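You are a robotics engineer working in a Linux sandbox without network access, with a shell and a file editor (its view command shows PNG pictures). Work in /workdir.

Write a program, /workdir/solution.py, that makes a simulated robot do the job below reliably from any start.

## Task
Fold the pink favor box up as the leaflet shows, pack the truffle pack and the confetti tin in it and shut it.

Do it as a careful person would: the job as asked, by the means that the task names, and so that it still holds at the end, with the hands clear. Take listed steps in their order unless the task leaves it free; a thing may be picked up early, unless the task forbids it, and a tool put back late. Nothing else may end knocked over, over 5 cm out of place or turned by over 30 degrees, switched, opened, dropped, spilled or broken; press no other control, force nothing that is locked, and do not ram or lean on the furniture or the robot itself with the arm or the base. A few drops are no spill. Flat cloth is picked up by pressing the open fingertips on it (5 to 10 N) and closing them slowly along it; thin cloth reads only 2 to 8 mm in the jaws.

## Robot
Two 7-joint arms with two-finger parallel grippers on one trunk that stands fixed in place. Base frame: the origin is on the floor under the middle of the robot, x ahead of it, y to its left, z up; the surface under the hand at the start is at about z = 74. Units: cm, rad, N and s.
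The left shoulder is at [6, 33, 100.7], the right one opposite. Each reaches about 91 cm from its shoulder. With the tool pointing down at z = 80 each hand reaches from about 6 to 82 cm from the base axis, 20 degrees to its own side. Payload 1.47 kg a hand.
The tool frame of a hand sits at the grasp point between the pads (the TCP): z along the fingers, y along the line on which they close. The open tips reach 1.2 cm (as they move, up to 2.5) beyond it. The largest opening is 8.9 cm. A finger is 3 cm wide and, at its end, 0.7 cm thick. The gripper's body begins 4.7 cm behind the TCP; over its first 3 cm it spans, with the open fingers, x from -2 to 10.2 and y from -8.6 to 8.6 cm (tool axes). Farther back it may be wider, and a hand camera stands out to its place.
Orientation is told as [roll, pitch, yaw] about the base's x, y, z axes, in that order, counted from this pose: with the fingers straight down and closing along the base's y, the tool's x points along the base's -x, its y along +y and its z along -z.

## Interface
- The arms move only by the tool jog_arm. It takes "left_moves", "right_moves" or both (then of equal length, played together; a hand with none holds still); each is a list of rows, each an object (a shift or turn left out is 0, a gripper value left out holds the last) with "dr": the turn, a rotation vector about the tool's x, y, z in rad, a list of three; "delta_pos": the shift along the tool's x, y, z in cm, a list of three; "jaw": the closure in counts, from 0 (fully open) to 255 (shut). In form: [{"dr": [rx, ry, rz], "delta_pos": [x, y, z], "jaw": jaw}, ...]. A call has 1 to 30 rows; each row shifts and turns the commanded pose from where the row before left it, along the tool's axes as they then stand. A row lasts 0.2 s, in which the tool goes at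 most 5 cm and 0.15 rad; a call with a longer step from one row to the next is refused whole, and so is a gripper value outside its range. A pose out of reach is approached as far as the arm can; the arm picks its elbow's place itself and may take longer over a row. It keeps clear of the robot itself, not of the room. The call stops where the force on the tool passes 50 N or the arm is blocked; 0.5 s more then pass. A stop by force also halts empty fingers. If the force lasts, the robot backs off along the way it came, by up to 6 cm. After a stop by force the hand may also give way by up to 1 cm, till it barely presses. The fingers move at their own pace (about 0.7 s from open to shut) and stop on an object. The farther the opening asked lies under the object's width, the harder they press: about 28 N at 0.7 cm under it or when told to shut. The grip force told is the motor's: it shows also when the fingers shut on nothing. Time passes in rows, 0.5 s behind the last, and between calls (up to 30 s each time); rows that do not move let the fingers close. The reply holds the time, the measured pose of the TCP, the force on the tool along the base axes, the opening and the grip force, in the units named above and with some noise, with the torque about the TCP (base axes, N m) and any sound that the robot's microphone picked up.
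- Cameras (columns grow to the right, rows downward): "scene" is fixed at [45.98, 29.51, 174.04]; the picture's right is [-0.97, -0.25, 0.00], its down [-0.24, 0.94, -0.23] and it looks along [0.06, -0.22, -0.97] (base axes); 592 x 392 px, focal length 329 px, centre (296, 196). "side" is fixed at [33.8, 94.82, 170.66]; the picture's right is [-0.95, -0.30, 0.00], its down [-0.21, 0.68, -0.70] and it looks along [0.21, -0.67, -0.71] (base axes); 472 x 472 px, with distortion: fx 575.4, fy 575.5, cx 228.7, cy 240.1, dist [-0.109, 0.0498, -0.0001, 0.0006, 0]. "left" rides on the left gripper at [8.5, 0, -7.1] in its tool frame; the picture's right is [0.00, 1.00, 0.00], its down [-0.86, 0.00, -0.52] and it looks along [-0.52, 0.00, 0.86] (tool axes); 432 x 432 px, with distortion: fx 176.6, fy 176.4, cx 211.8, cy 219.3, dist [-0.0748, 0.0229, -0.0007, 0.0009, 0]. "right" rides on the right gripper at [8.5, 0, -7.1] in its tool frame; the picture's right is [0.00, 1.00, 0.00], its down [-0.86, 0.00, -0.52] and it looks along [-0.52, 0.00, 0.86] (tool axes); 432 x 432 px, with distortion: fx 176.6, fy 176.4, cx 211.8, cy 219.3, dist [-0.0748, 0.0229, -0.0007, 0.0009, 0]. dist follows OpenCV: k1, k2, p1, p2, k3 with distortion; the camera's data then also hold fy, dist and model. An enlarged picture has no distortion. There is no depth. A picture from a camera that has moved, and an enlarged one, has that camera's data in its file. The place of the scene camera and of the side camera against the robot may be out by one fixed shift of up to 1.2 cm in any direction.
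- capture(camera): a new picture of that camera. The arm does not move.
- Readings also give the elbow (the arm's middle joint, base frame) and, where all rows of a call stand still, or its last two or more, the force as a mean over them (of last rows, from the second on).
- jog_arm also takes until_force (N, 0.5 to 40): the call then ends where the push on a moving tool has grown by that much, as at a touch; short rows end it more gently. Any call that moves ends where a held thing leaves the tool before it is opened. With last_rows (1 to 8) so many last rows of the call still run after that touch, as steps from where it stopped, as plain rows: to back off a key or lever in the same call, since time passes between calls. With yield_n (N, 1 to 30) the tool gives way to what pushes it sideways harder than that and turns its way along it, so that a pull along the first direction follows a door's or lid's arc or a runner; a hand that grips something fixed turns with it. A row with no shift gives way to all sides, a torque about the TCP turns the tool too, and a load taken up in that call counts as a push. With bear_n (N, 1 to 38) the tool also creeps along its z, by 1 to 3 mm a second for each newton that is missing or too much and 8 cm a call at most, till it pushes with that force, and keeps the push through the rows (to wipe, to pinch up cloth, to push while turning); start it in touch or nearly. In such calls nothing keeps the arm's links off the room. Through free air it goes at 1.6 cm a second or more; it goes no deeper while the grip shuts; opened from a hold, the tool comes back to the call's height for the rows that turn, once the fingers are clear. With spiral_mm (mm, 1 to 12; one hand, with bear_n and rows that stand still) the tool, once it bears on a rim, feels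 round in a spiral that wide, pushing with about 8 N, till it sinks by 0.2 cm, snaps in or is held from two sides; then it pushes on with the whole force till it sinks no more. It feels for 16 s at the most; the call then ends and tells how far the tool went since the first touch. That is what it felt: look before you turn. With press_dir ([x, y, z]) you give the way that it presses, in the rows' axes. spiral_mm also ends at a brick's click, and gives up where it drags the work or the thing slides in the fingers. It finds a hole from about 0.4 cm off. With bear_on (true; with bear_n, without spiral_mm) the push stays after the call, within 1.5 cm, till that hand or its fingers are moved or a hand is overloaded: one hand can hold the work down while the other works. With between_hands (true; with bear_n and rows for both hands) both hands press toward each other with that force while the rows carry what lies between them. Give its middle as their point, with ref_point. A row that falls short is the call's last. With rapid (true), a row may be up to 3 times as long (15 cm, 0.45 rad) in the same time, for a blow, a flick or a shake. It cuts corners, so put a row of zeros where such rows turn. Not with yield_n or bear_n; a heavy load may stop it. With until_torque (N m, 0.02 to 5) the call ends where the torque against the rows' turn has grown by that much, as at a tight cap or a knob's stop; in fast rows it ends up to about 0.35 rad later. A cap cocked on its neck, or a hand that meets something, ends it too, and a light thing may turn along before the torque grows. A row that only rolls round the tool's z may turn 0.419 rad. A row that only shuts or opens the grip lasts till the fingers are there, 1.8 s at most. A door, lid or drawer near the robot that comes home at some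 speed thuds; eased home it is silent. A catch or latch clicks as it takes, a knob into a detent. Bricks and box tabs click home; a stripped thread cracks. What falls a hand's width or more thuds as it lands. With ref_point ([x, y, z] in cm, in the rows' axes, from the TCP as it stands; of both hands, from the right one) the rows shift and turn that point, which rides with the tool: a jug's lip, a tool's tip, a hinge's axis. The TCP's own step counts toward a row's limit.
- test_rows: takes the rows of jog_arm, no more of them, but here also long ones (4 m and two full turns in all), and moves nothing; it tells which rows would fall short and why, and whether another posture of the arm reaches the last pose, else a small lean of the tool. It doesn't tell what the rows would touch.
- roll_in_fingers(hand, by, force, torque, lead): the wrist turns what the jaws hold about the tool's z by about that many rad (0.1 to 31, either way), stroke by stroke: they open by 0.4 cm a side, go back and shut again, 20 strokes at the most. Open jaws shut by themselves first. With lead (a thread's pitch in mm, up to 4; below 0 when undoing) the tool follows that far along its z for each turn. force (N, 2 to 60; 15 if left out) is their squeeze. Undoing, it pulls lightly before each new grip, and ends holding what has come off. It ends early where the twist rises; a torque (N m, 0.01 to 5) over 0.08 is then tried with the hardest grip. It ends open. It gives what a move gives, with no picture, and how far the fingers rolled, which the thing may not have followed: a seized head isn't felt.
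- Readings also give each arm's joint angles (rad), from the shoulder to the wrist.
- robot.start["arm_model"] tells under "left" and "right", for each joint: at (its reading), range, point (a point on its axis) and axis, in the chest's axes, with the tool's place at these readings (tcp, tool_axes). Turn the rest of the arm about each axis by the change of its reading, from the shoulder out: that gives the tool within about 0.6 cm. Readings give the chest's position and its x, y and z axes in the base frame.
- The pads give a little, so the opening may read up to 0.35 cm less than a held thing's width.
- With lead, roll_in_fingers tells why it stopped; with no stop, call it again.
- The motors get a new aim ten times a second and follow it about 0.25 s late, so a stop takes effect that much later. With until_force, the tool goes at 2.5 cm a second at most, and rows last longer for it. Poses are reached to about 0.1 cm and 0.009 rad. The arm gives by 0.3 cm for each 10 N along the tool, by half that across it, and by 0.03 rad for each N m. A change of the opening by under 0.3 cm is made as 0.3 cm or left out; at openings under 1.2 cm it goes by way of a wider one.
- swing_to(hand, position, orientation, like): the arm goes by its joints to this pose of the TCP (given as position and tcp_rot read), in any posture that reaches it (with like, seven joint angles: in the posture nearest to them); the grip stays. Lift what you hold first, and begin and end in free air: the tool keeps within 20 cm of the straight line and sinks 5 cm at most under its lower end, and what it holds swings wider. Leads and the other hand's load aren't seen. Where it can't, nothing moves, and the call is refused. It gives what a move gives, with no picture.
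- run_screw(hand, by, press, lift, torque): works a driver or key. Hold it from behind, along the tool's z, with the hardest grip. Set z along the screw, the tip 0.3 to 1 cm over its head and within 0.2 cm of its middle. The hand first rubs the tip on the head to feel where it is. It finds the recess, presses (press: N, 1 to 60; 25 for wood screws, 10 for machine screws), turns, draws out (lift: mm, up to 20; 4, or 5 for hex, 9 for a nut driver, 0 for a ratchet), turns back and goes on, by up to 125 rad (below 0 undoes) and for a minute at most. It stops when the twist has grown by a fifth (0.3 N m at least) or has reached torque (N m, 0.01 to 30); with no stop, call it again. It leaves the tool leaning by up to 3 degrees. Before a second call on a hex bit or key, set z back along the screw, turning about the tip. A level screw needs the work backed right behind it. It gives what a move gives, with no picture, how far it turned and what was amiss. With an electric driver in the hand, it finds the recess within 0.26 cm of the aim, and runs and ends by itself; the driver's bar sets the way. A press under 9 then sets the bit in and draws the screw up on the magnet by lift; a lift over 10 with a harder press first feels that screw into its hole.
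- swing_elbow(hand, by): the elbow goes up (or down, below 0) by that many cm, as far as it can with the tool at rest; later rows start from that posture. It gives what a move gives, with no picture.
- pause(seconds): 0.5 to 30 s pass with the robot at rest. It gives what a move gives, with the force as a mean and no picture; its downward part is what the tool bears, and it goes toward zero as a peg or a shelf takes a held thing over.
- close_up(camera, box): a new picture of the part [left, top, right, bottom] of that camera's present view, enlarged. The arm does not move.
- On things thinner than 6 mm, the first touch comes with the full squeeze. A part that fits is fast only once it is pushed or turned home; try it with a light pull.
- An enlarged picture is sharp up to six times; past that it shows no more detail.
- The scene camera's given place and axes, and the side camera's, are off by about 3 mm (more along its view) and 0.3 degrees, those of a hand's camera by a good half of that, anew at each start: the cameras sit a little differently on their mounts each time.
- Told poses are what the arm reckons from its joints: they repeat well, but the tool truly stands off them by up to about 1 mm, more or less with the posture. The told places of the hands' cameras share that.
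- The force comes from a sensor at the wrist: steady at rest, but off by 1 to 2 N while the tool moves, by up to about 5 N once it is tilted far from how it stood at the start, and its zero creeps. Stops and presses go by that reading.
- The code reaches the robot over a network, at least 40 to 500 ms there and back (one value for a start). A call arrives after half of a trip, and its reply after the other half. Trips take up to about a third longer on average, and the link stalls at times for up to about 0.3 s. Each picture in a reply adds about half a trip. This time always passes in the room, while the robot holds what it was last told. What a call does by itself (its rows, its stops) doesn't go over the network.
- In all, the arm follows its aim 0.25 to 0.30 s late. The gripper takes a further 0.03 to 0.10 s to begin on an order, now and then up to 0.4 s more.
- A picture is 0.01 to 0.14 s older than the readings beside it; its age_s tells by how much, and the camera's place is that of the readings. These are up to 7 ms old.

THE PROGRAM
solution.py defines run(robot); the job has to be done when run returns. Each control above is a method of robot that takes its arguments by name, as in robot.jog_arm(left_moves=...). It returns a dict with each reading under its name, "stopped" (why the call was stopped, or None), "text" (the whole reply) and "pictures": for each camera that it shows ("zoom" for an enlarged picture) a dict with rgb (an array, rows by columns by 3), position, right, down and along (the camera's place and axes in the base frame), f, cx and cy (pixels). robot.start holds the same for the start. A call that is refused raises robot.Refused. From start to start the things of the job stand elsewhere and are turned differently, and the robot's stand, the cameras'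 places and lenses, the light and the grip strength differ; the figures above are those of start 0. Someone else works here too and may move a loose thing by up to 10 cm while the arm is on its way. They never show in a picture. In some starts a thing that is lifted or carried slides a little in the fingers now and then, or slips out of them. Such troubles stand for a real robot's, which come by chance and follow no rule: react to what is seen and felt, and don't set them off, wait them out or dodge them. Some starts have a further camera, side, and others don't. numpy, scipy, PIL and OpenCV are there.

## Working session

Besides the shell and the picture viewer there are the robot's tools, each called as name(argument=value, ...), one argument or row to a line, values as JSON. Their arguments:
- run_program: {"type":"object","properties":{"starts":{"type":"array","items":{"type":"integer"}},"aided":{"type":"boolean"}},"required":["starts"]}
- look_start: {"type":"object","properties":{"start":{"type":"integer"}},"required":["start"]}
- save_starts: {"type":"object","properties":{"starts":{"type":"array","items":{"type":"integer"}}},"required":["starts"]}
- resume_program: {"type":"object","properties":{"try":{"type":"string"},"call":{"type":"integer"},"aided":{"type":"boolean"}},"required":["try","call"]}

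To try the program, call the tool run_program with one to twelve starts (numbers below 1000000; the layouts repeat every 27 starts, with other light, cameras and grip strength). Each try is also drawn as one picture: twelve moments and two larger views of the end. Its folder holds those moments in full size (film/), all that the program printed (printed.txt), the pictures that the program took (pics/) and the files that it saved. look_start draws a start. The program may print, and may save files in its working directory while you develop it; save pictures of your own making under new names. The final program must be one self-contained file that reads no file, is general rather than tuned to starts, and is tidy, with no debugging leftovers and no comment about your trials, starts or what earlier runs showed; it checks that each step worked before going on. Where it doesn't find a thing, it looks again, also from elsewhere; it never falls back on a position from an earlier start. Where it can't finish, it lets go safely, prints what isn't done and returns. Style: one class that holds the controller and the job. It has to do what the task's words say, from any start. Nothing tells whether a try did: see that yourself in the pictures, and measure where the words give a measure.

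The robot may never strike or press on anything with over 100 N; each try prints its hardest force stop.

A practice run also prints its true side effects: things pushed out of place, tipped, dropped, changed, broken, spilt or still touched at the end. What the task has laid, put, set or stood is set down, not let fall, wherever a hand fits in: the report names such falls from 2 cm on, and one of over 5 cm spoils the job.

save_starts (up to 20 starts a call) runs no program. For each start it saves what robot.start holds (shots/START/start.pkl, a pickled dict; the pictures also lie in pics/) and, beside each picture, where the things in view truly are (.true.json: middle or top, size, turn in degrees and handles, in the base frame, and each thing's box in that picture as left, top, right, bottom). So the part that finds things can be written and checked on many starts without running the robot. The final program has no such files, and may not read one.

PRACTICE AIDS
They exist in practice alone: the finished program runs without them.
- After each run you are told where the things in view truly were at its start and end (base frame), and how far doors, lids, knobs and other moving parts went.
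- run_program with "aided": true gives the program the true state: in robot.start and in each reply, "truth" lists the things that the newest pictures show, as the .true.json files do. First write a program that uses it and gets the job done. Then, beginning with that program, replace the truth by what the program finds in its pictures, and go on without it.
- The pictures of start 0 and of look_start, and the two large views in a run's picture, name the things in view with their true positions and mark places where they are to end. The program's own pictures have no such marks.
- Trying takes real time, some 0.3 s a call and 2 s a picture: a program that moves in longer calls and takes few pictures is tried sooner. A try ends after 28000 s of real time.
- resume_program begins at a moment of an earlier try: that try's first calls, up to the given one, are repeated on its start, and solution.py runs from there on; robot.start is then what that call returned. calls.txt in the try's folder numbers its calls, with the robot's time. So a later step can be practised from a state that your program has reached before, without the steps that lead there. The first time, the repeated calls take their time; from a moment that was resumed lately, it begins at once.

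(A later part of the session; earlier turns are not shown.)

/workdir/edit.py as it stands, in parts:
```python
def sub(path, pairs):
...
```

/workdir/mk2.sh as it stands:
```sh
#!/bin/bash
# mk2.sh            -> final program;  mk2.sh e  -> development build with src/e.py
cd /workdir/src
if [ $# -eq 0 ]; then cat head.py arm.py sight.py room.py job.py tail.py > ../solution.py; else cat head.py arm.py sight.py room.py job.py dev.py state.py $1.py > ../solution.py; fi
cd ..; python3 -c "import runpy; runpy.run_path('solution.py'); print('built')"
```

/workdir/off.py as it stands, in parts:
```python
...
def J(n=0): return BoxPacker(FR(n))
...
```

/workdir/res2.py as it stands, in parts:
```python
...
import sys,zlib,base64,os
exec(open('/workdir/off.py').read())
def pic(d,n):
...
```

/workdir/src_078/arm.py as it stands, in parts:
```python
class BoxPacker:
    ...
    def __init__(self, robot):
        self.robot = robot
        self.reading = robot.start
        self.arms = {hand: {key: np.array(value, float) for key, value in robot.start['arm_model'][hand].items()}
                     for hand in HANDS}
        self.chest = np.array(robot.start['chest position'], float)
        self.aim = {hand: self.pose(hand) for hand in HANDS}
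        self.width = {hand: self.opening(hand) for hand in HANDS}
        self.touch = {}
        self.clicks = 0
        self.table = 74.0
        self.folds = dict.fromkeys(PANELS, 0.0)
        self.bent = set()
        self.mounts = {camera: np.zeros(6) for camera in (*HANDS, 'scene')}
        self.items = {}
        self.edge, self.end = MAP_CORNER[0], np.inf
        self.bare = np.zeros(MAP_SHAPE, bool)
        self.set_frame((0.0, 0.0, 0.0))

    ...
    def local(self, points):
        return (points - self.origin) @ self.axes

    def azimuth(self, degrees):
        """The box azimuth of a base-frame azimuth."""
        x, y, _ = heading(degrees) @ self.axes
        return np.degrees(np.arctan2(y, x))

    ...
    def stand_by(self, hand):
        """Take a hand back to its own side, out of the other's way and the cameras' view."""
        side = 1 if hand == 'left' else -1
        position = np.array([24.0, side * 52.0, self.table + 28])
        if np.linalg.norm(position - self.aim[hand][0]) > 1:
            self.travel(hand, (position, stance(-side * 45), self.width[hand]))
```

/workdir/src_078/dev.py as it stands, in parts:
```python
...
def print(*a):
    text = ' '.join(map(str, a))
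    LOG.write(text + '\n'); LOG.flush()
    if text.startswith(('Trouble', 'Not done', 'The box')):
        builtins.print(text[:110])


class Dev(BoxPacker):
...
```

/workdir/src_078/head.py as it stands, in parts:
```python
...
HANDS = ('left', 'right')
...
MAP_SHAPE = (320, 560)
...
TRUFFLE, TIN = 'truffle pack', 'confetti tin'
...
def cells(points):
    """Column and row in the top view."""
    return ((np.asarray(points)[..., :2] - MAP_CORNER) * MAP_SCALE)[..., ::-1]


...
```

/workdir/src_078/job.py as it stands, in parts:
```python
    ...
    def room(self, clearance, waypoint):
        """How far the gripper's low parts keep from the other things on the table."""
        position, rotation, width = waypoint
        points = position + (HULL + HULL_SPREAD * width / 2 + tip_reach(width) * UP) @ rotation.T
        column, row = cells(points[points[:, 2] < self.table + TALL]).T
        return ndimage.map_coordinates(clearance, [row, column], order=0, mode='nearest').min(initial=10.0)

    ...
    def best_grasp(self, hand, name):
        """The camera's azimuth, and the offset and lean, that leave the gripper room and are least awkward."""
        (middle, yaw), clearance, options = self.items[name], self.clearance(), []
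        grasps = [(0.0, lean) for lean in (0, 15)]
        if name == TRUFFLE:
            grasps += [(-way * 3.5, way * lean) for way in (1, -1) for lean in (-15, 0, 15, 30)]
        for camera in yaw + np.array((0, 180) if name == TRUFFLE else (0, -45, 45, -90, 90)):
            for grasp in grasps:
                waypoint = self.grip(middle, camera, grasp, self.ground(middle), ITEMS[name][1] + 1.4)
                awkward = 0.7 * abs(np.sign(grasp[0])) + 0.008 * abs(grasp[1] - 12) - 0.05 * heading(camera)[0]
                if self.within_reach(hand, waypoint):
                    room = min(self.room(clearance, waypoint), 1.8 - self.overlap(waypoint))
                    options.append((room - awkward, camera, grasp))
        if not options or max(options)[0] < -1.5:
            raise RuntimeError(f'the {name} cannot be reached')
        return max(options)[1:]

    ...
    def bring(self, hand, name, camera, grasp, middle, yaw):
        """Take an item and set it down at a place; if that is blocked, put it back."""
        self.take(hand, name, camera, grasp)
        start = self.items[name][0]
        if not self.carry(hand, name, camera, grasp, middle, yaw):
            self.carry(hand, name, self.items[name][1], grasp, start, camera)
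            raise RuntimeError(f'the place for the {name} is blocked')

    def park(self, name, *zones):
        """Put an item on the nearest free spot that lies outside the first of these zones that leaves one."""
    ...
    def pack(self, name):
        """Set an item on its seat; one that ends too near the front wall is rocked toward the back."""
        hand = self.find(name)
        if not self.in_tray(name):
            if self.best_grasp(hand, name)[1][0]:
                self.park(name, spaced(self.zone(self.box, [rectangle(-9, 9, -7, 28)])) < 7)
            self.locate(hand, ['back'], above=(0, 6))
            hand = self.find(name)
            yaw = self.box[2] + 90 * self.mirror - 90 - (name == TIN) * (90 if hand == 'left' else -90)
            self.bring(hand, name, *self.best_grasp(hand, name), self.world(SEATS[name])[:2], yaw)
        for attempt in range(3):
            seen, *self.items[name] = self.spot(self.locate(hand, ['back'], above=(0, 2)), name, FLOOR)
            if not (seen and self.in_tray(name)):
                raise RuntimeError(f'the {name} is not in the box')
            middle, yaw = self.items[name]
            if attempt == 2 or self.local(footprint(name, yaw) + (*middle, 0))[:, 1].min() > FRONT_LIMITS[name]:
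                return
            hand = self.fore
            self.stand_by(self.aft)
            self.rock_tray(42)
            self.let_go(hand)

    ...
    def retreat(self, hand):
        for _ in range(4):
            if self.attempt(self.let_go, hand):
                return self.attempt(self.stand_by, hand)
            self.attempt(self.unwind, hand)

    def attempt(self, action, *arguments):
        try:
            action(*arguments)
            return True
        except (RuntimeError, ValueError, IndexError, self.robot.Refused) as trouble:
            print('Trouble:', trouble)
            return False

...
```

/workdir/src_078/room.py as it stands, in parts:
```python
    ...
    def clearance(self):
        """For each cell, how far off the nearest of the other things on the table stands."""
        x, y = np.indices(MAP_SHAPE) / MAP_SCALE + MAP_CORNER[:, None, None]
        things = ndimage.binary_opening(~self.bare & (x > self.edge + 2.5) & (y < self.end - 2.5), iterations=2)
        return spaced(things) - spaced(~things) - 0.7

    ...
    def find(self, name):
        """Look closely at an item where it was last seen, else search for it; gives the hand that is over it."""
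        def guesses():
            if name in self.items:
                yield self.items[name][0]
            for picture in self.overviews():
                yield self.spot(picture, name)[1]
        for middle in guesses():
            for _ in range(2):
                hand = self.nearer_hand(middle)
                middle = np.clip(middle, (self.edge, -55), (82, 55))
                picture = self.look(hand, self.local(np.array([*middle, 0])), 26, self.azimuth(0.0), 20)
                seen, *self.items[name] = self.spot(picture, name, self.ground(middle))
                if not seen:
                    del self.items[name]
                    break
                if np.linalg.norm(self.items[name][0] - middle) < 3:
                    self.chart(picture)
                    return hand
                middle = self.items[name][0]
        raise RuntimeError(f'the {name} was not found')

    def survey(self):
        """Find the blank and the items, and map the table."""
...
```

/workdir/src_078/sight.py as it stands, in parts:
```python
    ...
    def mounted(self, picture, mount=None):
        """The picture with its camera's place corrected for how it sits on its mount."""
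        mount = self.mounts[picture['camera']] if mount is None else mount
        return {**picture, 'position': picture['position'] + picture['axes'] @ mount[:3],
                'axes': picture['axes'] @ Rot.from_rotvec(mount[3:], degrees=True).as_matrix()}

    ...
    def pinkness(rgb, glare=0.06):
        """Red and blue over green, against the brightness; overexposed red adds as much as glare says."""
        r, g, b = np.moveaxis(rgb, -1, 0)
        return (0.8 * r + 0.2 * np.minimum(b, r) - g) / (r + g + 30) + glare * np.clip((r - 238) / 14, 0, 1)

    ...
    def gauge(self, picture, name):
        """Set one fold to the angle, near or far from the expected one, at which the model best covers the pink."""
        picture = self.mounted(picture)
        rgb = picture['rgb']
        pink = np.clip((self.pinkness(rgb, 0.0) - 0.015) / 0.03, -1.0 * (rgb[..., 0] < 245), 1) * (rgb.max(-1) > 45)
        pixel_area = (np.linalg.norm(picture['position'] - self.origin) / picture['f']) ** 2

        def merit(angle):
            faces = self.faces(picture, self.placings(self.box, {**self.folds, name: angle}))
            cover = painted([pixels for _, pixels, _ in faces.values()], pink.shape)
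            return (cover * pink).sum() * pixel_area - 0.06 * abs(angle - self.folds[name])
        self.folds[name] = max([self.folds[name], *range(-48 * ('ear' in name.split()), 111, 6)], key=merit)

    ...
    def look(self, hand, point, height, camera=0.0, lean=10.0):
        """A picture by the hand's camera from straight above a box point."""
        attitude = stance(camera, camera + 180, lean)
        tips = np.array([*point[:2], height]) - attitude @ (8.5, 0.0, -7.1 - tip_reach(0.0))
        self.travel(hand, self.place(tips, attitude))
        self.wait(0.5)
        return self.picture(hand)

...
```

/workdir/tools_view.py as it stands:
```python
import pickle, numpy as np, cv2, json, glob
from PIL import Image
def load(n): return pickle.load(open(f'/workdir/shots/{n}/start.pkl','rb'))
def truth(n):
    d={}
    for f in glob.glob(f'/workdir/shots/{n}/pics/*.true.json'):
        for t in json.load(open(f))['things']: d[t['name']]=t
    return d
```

View /workdir/tmp/a.png

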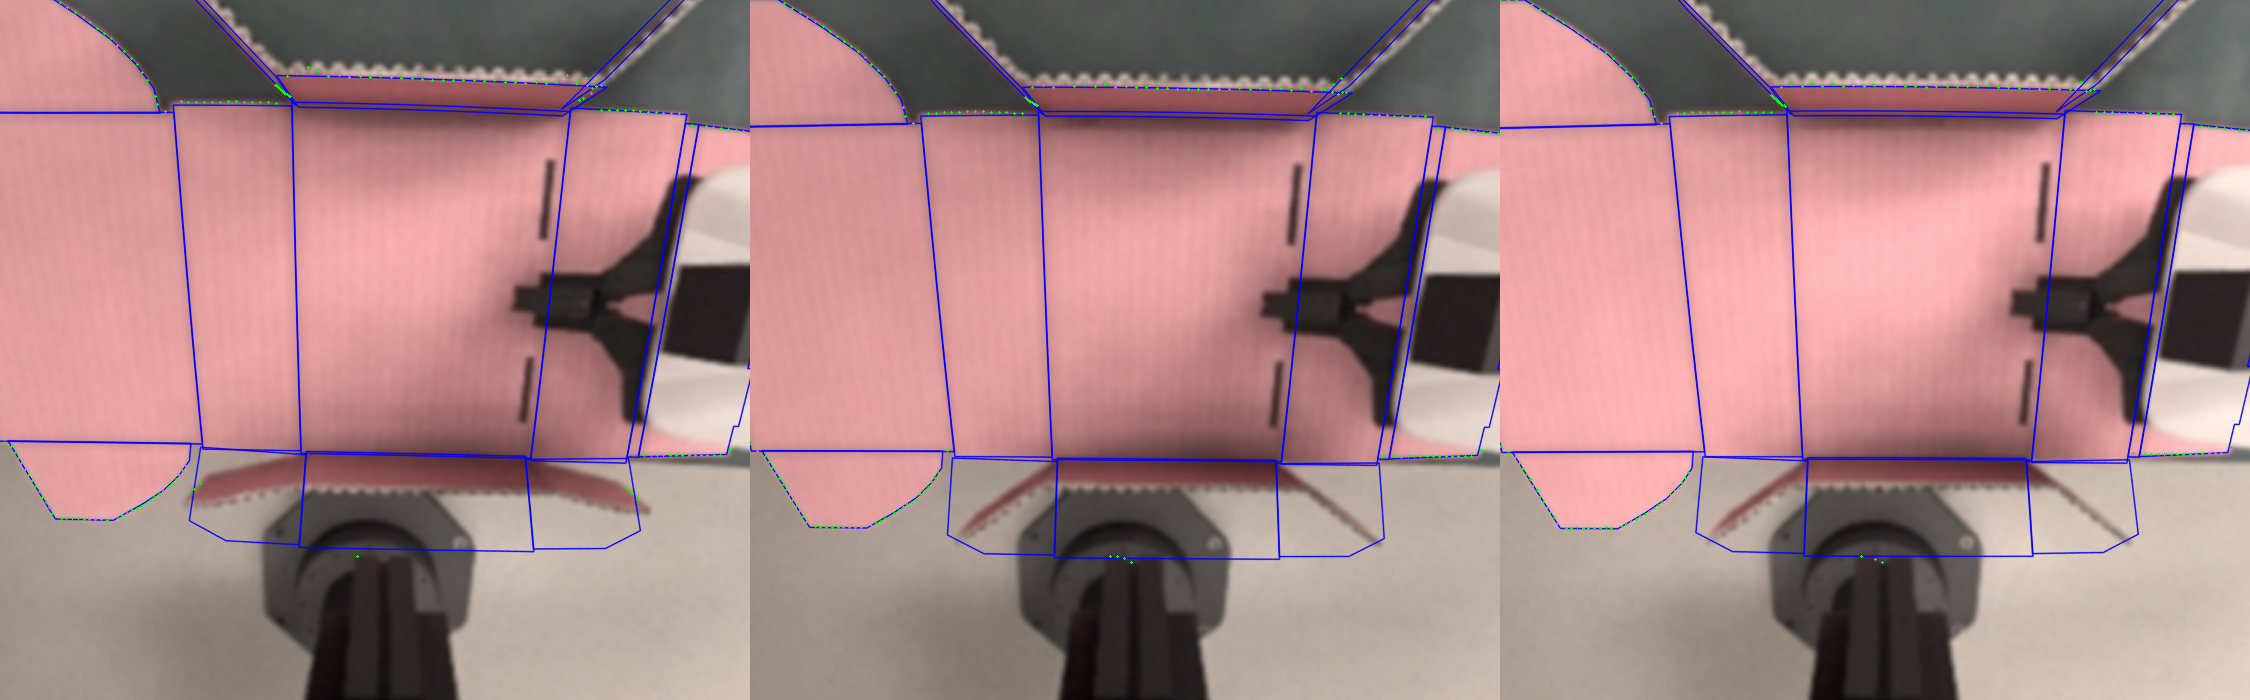

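```bash
cd /workdir && cat > /tmp/t.py <<'EOF'
exec(open('/workdir/off.py').read())
j=J(0)
def stats(f):
    rgb=cv2.GaussianBlur(np.array(Image.open(f).convert('RGB'),np.float32),(0,0),.6)
    pk=j.pinkness(rgb,0.0)
    ref=np.median(rgb[385:425,150:290].reshape(-1,3),0)
    floor=np.concatenate([pk[262:285,60:150].ravel(),pk[262:285,290:380].ravel()])
    box=pk[135:175,150:200]
    return ref, j.pinkness(ref,0.0), np.percentile(floor,[50,95]), np.percentile(box,[10,50]), np.median(rgb[135:175,150:200].reshape(-1,3),0)
for d in sorted(glob.glob('/workdir/runs/06[45]_*')+glob.glob('/workdir/runs/07[18]_*')):
    out=d[-11:]
    for cam in ('left','right'):
        fs=sorted(glob.glob(d+f'/pics/*_{cam}.png'),key=lambda f:int(f.split('/')[-1].split('_')[0]))
        fs=[f for f in fs if (lambda p:abs(p['position'][2]-104)<.5 and abs(p['along'][0]+.36)<.05)(json.load(open(f.replace('.png','.json'))))]
        S=[stats(f) for f in fs[2:8]]
        if not S: continue
        m=[np.median([s[i] for s in S],0) for i in range(5)]
        out+=' | ref %3.0f±%1.0f floor %3.0f %3.0f box %3.0f R%3.0f'%(1000*m[1],1000*np.std([s[1] for s in S]),*(1000*m[2]),1000*m[3][1],m[4][0])
    print(out)
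EOF
python3 /tmp/t.py
```

```text
064_start10 | ref  12±0 floor  10  14 box 117 R242 | ref  -0±1 floor  -1   1 box  77 R234
064_start11 | ref   2±1 floor   2   5 box 110 R229 | ref  -2±1 floor  -1   3 box 112 R217
064_start14 | ref  -6±1 floor  -8  -5 box  99 R225 | ref  14±1 floor  11  13 box 120 R221
/064_start3 | ref -19±2 floor -25 -21 box  93 R214 | ref  12±1 floor   7  13 box 123 R230
/064_start5 | ref  -7±3 floor -11  -8 box 102 R243 | ref -15±2 floor -18 -15 box  98 R212
/064_start7 | ref -10±0 floor -11  -6 box 103 R216 | ref -47±1 floor -47 -41 box  85 R215
065_start15 | ref  -6±1 floor  -6  -2 box  98 R236 | ref  16±2 floor  16  21 box 112 R250
065_start16 | ref   8±1 floor   5   8 box 113 R234 | ref -18±1 floor -18 -14 box  96 R225
065_start18 | ref   8±1 floor   7  11 box 110 R232 | ref   0±1 floor  -1   3 box  97 R254
065_start19 | ref  14±0 floor  16  21 box 123 R216 | ref   1±1 floor   3   7 box 118 R206
065_start22 | ref  -3±3 floor  -6  -3 box  61 R254 | ref  -3±2 floor  -4  -1 box  62 R255
065_start23 | ref   7±1 floor  -2   2 box 108 R201 | ref  10±1 floor   5   8 box 110 R236
071_start25 | ref   7±1 floor   4   9 box 107 R250 | ref  12±2 floor  10  14 box  78 R254
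071_start26 | ref  15±0 floor   5   8 box 116 R231 | ref   4±1 floor  -4  -1 box  88 R254
071_start31 | ref  -1±0 floor   7  11 box 109 R226 | ref   9±1 floor  13  16 box 121 R228
071_start33 | ref  -5±0 floor  -7  -5 box 111 R241 | ref  -5±1 floor  -9  -4 box 104 R188
071_start44 | ref   2±0 floor   1   6 box  84 R241 | ref   0±0 floor  -0   3 box  93 R241
071_start51 | ref  -6±0 floor  -6  -1 box 102 R224 | ref  -8±1 floor  -6  -2 box 106 R206
078_start27 | ref  -4±1 floor  -3  -1 box  99 R245 | ref   1±1 floor   2   6 box 117 R214
078_start28 | ref  -5±0 floor  -3  -1 box  98 R239 | ref -17±2 floor -11  -7 box 100 R204
078_start29 | ref   7±1 floor   6  10 box 114 R200 | ref   4±5 floor   5   9 box 118 R237
078_start53 | ref   5±0 floor  -1   2 box 111 R209 | ref  -2±1 floor  -6  -2 box 108 R220
078_start60 | ref  15±2 floor  17  20 box 129 R218 | ref  11±1 floor  12  17 box 122 R199
078_start71 | ref  24±0 floor  23  26 box 133 R235 | ref  -5±0 floor  -5  -2 box  85 R247
```

```bash
cd /workdir && python3 - <<'EOF'
from edit import sub
sub('src/sight.py',[('''        """Set one fold to the angle, near or far from the expected one, at which the model best covers the pink."""
        picture = self.mounted(picture)
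        rgb = picture['rgb']
        pink = np.clip((self.pinkness(rgb, 0.0) - 0.015) / 0.03, -1.0 * (rgb[..., 0] < 245), 1) * (rgb.max(-1) > 45)
''','''        """Set one fold to the angle, near or far from the expected one, at which the model best covers the pink.

        The gripper's white body, at the foot of a hand camera's picture, tells the camera's colour cast."""
        picture = self.mounted(picture)
        rgb, column = picture['rgb'], int(picture['cx'])
        pink = self.pinkness(rgb, 0.0)
        pink -= 0.015 + max(np.median(pink[-45:-5, column - 60:column + 60]), 0.0)
        pink = np.clip(pink / 0.03, -1.0 * (rgb[..., 0] < 245), 1) * (rgb.max(-1) > 45)
''')])
sub('src/room.py',[('''                middle = np.clip(middle, (self.edge, -55), (82, 55))
                picture = self.look(hand, self.local(np.array([*middle, 0])), 26, self.azimuth(0.0), 20)
''','''                above = np.clip(middle, (self.edge, -55), (82, 55))
                picture = self.look(hand, self.local(np.array([*above, 0])), 26, self.azimuth(0.0), 20)
''')])
EOF
python3 - <<'EOF'
import sys; sys.path.insert(0,'/workdir')
from tools_view import load,truth
import numpy as np
print(set((k,load(n)['pictures'][k]['rgb'].shape) for n in range(27) for k in ('left','right')).__len__(), sorted(set((load(n)['pictures']['left']['rgb'].shape[0],round(load(n)['pictures']['left']['f']),round(load(n)['pictures']['left']['cy'])) for n in range(27)))[::6])
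t=truth(0); print(type(t), list(t)[:4] if isinstance(t,dict) else t[0])
for n in range(27):
    t=truth(n); print(n,[ (t[k]['centre'][:2],t[k]['yaw']) for k in ('truffle pack','confetti tin') if k in t],end='; ' if n%3<2 else '\n')
EOF
cat mis.py | head -30
```

```text
2 [(432, 177, 219)]
<class 'dict'> ['pink favor box', 'truffle pack', 'pink favor box inside', 'confetti tin']
0 [([52.3, -26.4], -20.0), ([61.2, 38.0], -32.0)]; 1 [([54.2, -25.6], 27.0), ([70.8, 31.3], 13.0)]; 2 [([80.8, -35.0], -17.0), ([63.4, 27.2], -171.0)]
3 [([59.4, -32.6], 9.0), ([74.6, 31.2], -76.0)]; 4 [([60.6, -29.9], 143.0), ([76.3, 23.5], -12.0)]; 5 [([47.8, -25.4], -167.0), ([79.6, 30.7], -95.0)]
6 [([76.7, -31.5], -16.0), ([57.3, 31.6], 30.0)]; 7 [([76.3, -34.2], 9.0), ([59.7, 28.1], -141.0)]; 8 [([48.6, -30.3], -29.0), ([68.6, 30.6], 58.0)]
9 [([49.0, -42.7], -175.0), ([56.6, 19.2], -23.0)]; 10 [([57.4, -31.9], 21.0), ([56.8, 33.0], 157.0)]; 11 [([78.0, -32.1], -22.0), ([59.9, 27.5], -50.0)]
12 [([52.1, -27.0], -3.0), ([44.4, 36.7], 153.0)]; 13 [([61.3, -30.5], -75.0), ([71.0, 24.3], -118.0)]; 14 [([47.4, -28.2], -1.0), ([61.9, 32.8], 71.0)]
15 [([44.0, -21.5], -18.0), ([40.2, 38.9], -163.0)]; 16 [([67.3, -36.0], 162.0), ([68.8, 27.8], 57.0)]; 17 [([62.8, -39.7], 158.0), ([61.2, 20.1], 177.0)]
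18 [([63.4, -24.6], -28.0), ([48.7, 41.6], -166.0)]; 19 [([52.0, -24.8], 161.0), ([58.3, 32.8], 45.0)]; 20 [([54.7, -32.8], 177.0), ([70.2, 27.6], -93.0)]
21 [([51.0, -34.3], -26.0), ([56.1, 27.1], 65.0)]; 22 [([66.3, -20.2], 18.0), ([75.8, 39.2], 154.0)]; 23 [([45.5, -37.2], -6.0), ([45.8, 27.1], -130.0)]
24 [([70.7, -26.8], 14.0), ([53.6, 30.2], 70.0)]; 25 [([43.0, -36.3], 176.0), ([62.5, 26.3], 49.0)]; 26 [([48.8, -28.5], 174.0), ([52.4, 32.3], 20.0)]
# fold measures in the logs that differ from the truth by more than a limit
import sys,glob,re
lim=float(sys.argv[1]); n=0; low=[]
for d in sorted(sum((glob.glob(f'runs/{r}*') for r in sys.argv[2:]),[])):
    T={}; step=''
    for l in open(d+'/log.txt'):
        if ' == ' in l: step=l.split()[-1]
        if ': ' not in l or not re.match(r'\d+s',l): continue
        a,b=l.split(': ',1)
        T.update({k:float(v) for k,v in re.findall(r'(\w+)=(-?\d+)',b)})
        if 'see#' in a:
            low.append((float(a.split()[2]),d[5:],a))
            if '!' in a: print(d[5:],'again',a)
            M=dict(FS='rs',NS='ls',FFE='rfe',FBE='rbe',NFE='lfe',NBE='lbe',F='lf' if step=='flap' else 'fw',FW='rlw',NW='llw',B='bw',L='ld')
            for k,v in re.findall(r'(\w+)=(-?\d+)',a):
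                if k in M:
                    n+=1
                    if abs(float(v)-T.get(M[k],0))>lim: print(d[5:],step,a.split()[1],k,v,'true',T.get(M[k],0))
print(n,sorted(low)[:4])
```

```bash
cd /workdir && python3 - <<'EOF'
from edit import sub
sub('src/job.py',[('''        grasps = [(0.0, lean) for lean in (0, 15)]
''','''        grasps = [(0.0, lean) for lean in (0, 15, 30, 42)]
'''),("for lean in (-15, 0, 15, 30)]","for lean in (-15, 0, 15, 30, 42)]"),
('''            if self.best_grasp(hand, name)[1][0]:
''','''            along, lean = self.best_grasp(hand, name)[1]
            if along or lean > 15:
'''),
('''        """Set an item on its seat; one that ends too near the front wall is rocked toward the back."""
''','''        """Set an item on its seat; one that ends too near the front wall is rocked toward the back.

        An item that can only be taken by its end or from aslant is first put where it can be taken squarely."""
''')])
EOF
cat > src/g.py <<'EOF'


def run(robot):
    j = Dev(robot)
    j.survey()
    for name, far in ((TRUFFLE, (90.5, -33.0)), (TIN, (89.5, 31.0))):
        def out():
            hand = j.find(name)
            c = cells(np.array(far)).astype(int)
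            print('bare', j.bare[c[1], c[0]], j.clearance()[c[1], c[0]])
            yaw = j.items[name][1]
            j.bring(hand, name, yaw, (0.0, 42), np.array(far), yaw)

        def back():
            j.park(name, np.zeros(MAP_SHAPE, bool))
            hand = j.find(name)
            print('then', j.items[name], j.best_grasp(hand, name))
        for step in (out, back):
            if not j.attempt(step):
                for h in HANDS:
                    j.retreat(h)
    for h in HANDS:
        j.stand_by(h)
EOF
./mk2.sh g
```

```text
built
```

run_program(
  starts=[2],
  aided=true,
)

```text
start 2: the program ran to its end; ended at 174 s after 92 calls; force stops 0; side effects: none; picture: runs/079_start2/film.png
truly, at the start (base frame, cm): pink favor box middle [64.1, -5.8, 74.1], turned 23.0 degrees; truffle pack middle [80.8, -35.0, 74.9], turned -17.0 degrees; pink favor box inside top [64.0, -5.6, 74.3], turned 23.0 degrees; confetti tin middle [63.4, 27.2, 74.9], turned -171.0 degrees; pink favor box left front ear middle [57.2, -18.9, 74.1], turned to -0.0 degrees (shut 90.0, open 0.0); pink favor box left side middle [53.5, -10.4, 74.1], turned to -0.0 degrees (shut 90.0, open 0.0); coupe glass middle [59.1, -46.6, 78.4], turned -90.0 degrees; pink favor box wall top middle [69.1, -17.5, 74.1], turned to -0.0 degrees (shut 90.0, open 0.0); pink favor box inner wall middle [70.4, -20.4, 74.1], turned to -0.0 degrees (shut 90.0, open 0.0); pink favor box front wall middle [67.8, -14.6, 74.1], turned to -0.0 degrees (shut 90.0, open 0.0); pink favor box left back ear middle [49.8, -1.9, 74.1], turned to 0.0 degrees (shut 90.0, open 0.0); coupe glass middle [56.5, -56.5, 78.4], turned -90.0 degrees; coupe glass middle [66.9, -53.1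, 78.4], turned -90.0 degrees; coupe glass middle [74.3, -46.2, 78.4], turned -90.0 degrees; pink favor box back wall middle [60.3, 2.9, 74.1], turned to -0.0 degrees (shut 90.0, open 0.0); coupe glass middle [51.0, -63.3, 78.4], turned -90.0 degrees
truly, at the end (base frame, cm): pink favor box middle [64.1, -5.8, 74.1], turned 23.0 degrees; truffle pack middle [81.0, -33.1, 74.9], turned 0.0 degrees; pink favor box inside top [64.0, -5.6, 74.3], turned 23.0 degrees; confetti tin middle [72.0, 27.1, 74.9], turned -175.0 degrees; coupe glass middle [51.0, -63.3, 78.4], turned -90.0 degrees; coupe glass middle [56.5, -56.5, 78.4], turned -90.0 degrees; coupe glass middle [59.1, -46.6, 78.4], turned -90.0 degrees
truly, parts that move: pink favor box left front ear turns from 90 (shut) to 0 (open) degrees: -0 at the start, -0 to -0 on the way, -0 at the end; pink favor box left side turns from 90 (shut) to 0 (open) degrees: -0 at the start, -0 to -0 on the way, -0 at the end; pink favor box wall top turns from 90 (shut) to 0 (open) degrees: -0 at the start, -0 to -0 on the way, -0 at the end; pink favor box inner wall turns from 90 (shut) to 0 (open) degrees: -0 at the start, -0 to -0 on the way, -0 at the end; pink favor box front wall turns from 90 (shut) to 0 (open) degrees: -0 at the start, -0 to -0 on the way, -0 at the end; pink favor box left back ear turns from 90 (shut) to 0 (open) degrees: 0 at the start, 0 to 0 on the way, 0 at the end; pink favor box back wall turns from 90 (shut) to 0 (open) degrees: -0 at the start, -0 to -0 on the way, -0 at the end; pink favor box left lid wing turns from 90 (shut) to 0 (open) degrees: 0 at the start, 0 to 0 on the way, 0 at the end
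Trouble: the place for the confetti tin is blocked
Trouble: the confetti tin has moved
```

```bash
cd /workdir && sed -E 's/ err.*//; s/see#[0-9]+//' $(ls -d runs/* | tail -1)/log.txt | cut -c1-170
```

```text
16s  1.00 : 
bare True 16.55
   take tru at [ 80.75 -35.03] true [80.8, -35.0, 74.9] cam -15 (0.0, 42)
   take tru at [ 90.21 -32.95] true [90.4, -33.0, 74.9] cam -16 (0.0, 42)
then [array([ 80.93, -33.07]), np.float64(0.9062660454697699)] (np.float64(0.9062660454697699), (0.0, 15))
bare True 2.55
   take con at [63.41 27.04] true [63.4, 27.2, 74.9] cam 0 (0.0, 42)
Trouble: the place for the confetti tin is blocked
   take con at [63.28 26.94] true [63.3, 27.1, 74.9] cam 0 (0.0, 15)
Trouble: the confetti tin has moved
```

```bash
cd /workdir && cat mk2.sh && ./mk2.sh && wc solution.py && ls
```

```text
#!/bin/bash
# mk2.sh            -> final program;  mk2.sh e  -> development build with src/e.py
cd /workdir/src
if [ $# -eq 0 ]; then cat head.py arm.py sight.py room.py job.py tail.py > ../solution.py; else cat head.py arm.py sight.py room.py job.py dev.py state.py $1.py > ../solution.py; fi
cd ..; python3 -c "import runpy; runpy.run_path('solution.py'); print('built')"
built
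 1392  8747 73828 solution.py
caps.py
clear.py
core.py
dev.py
e.py
edit.py
geo.py
hk.py
joints.txt
kit.py
lay.py
lg.sh
log.txt
mis.py
mk.sh
mk2.sh
mont.py
off.py
ops.py
p.sh
pics
reg.py
res.py
res2.py
runs
sheet.py
shots
sing.py
solution.py
src
src_053
src_059
src_064
src_071
src_078
start0
t1.py
t10.py
t11.py
t12.py
t13.py
t14.py
t2.py
t3.py
t4.py
t5.py
t6.py
t7.py
t8.py
t9.py
tmp
tools_view.py
```

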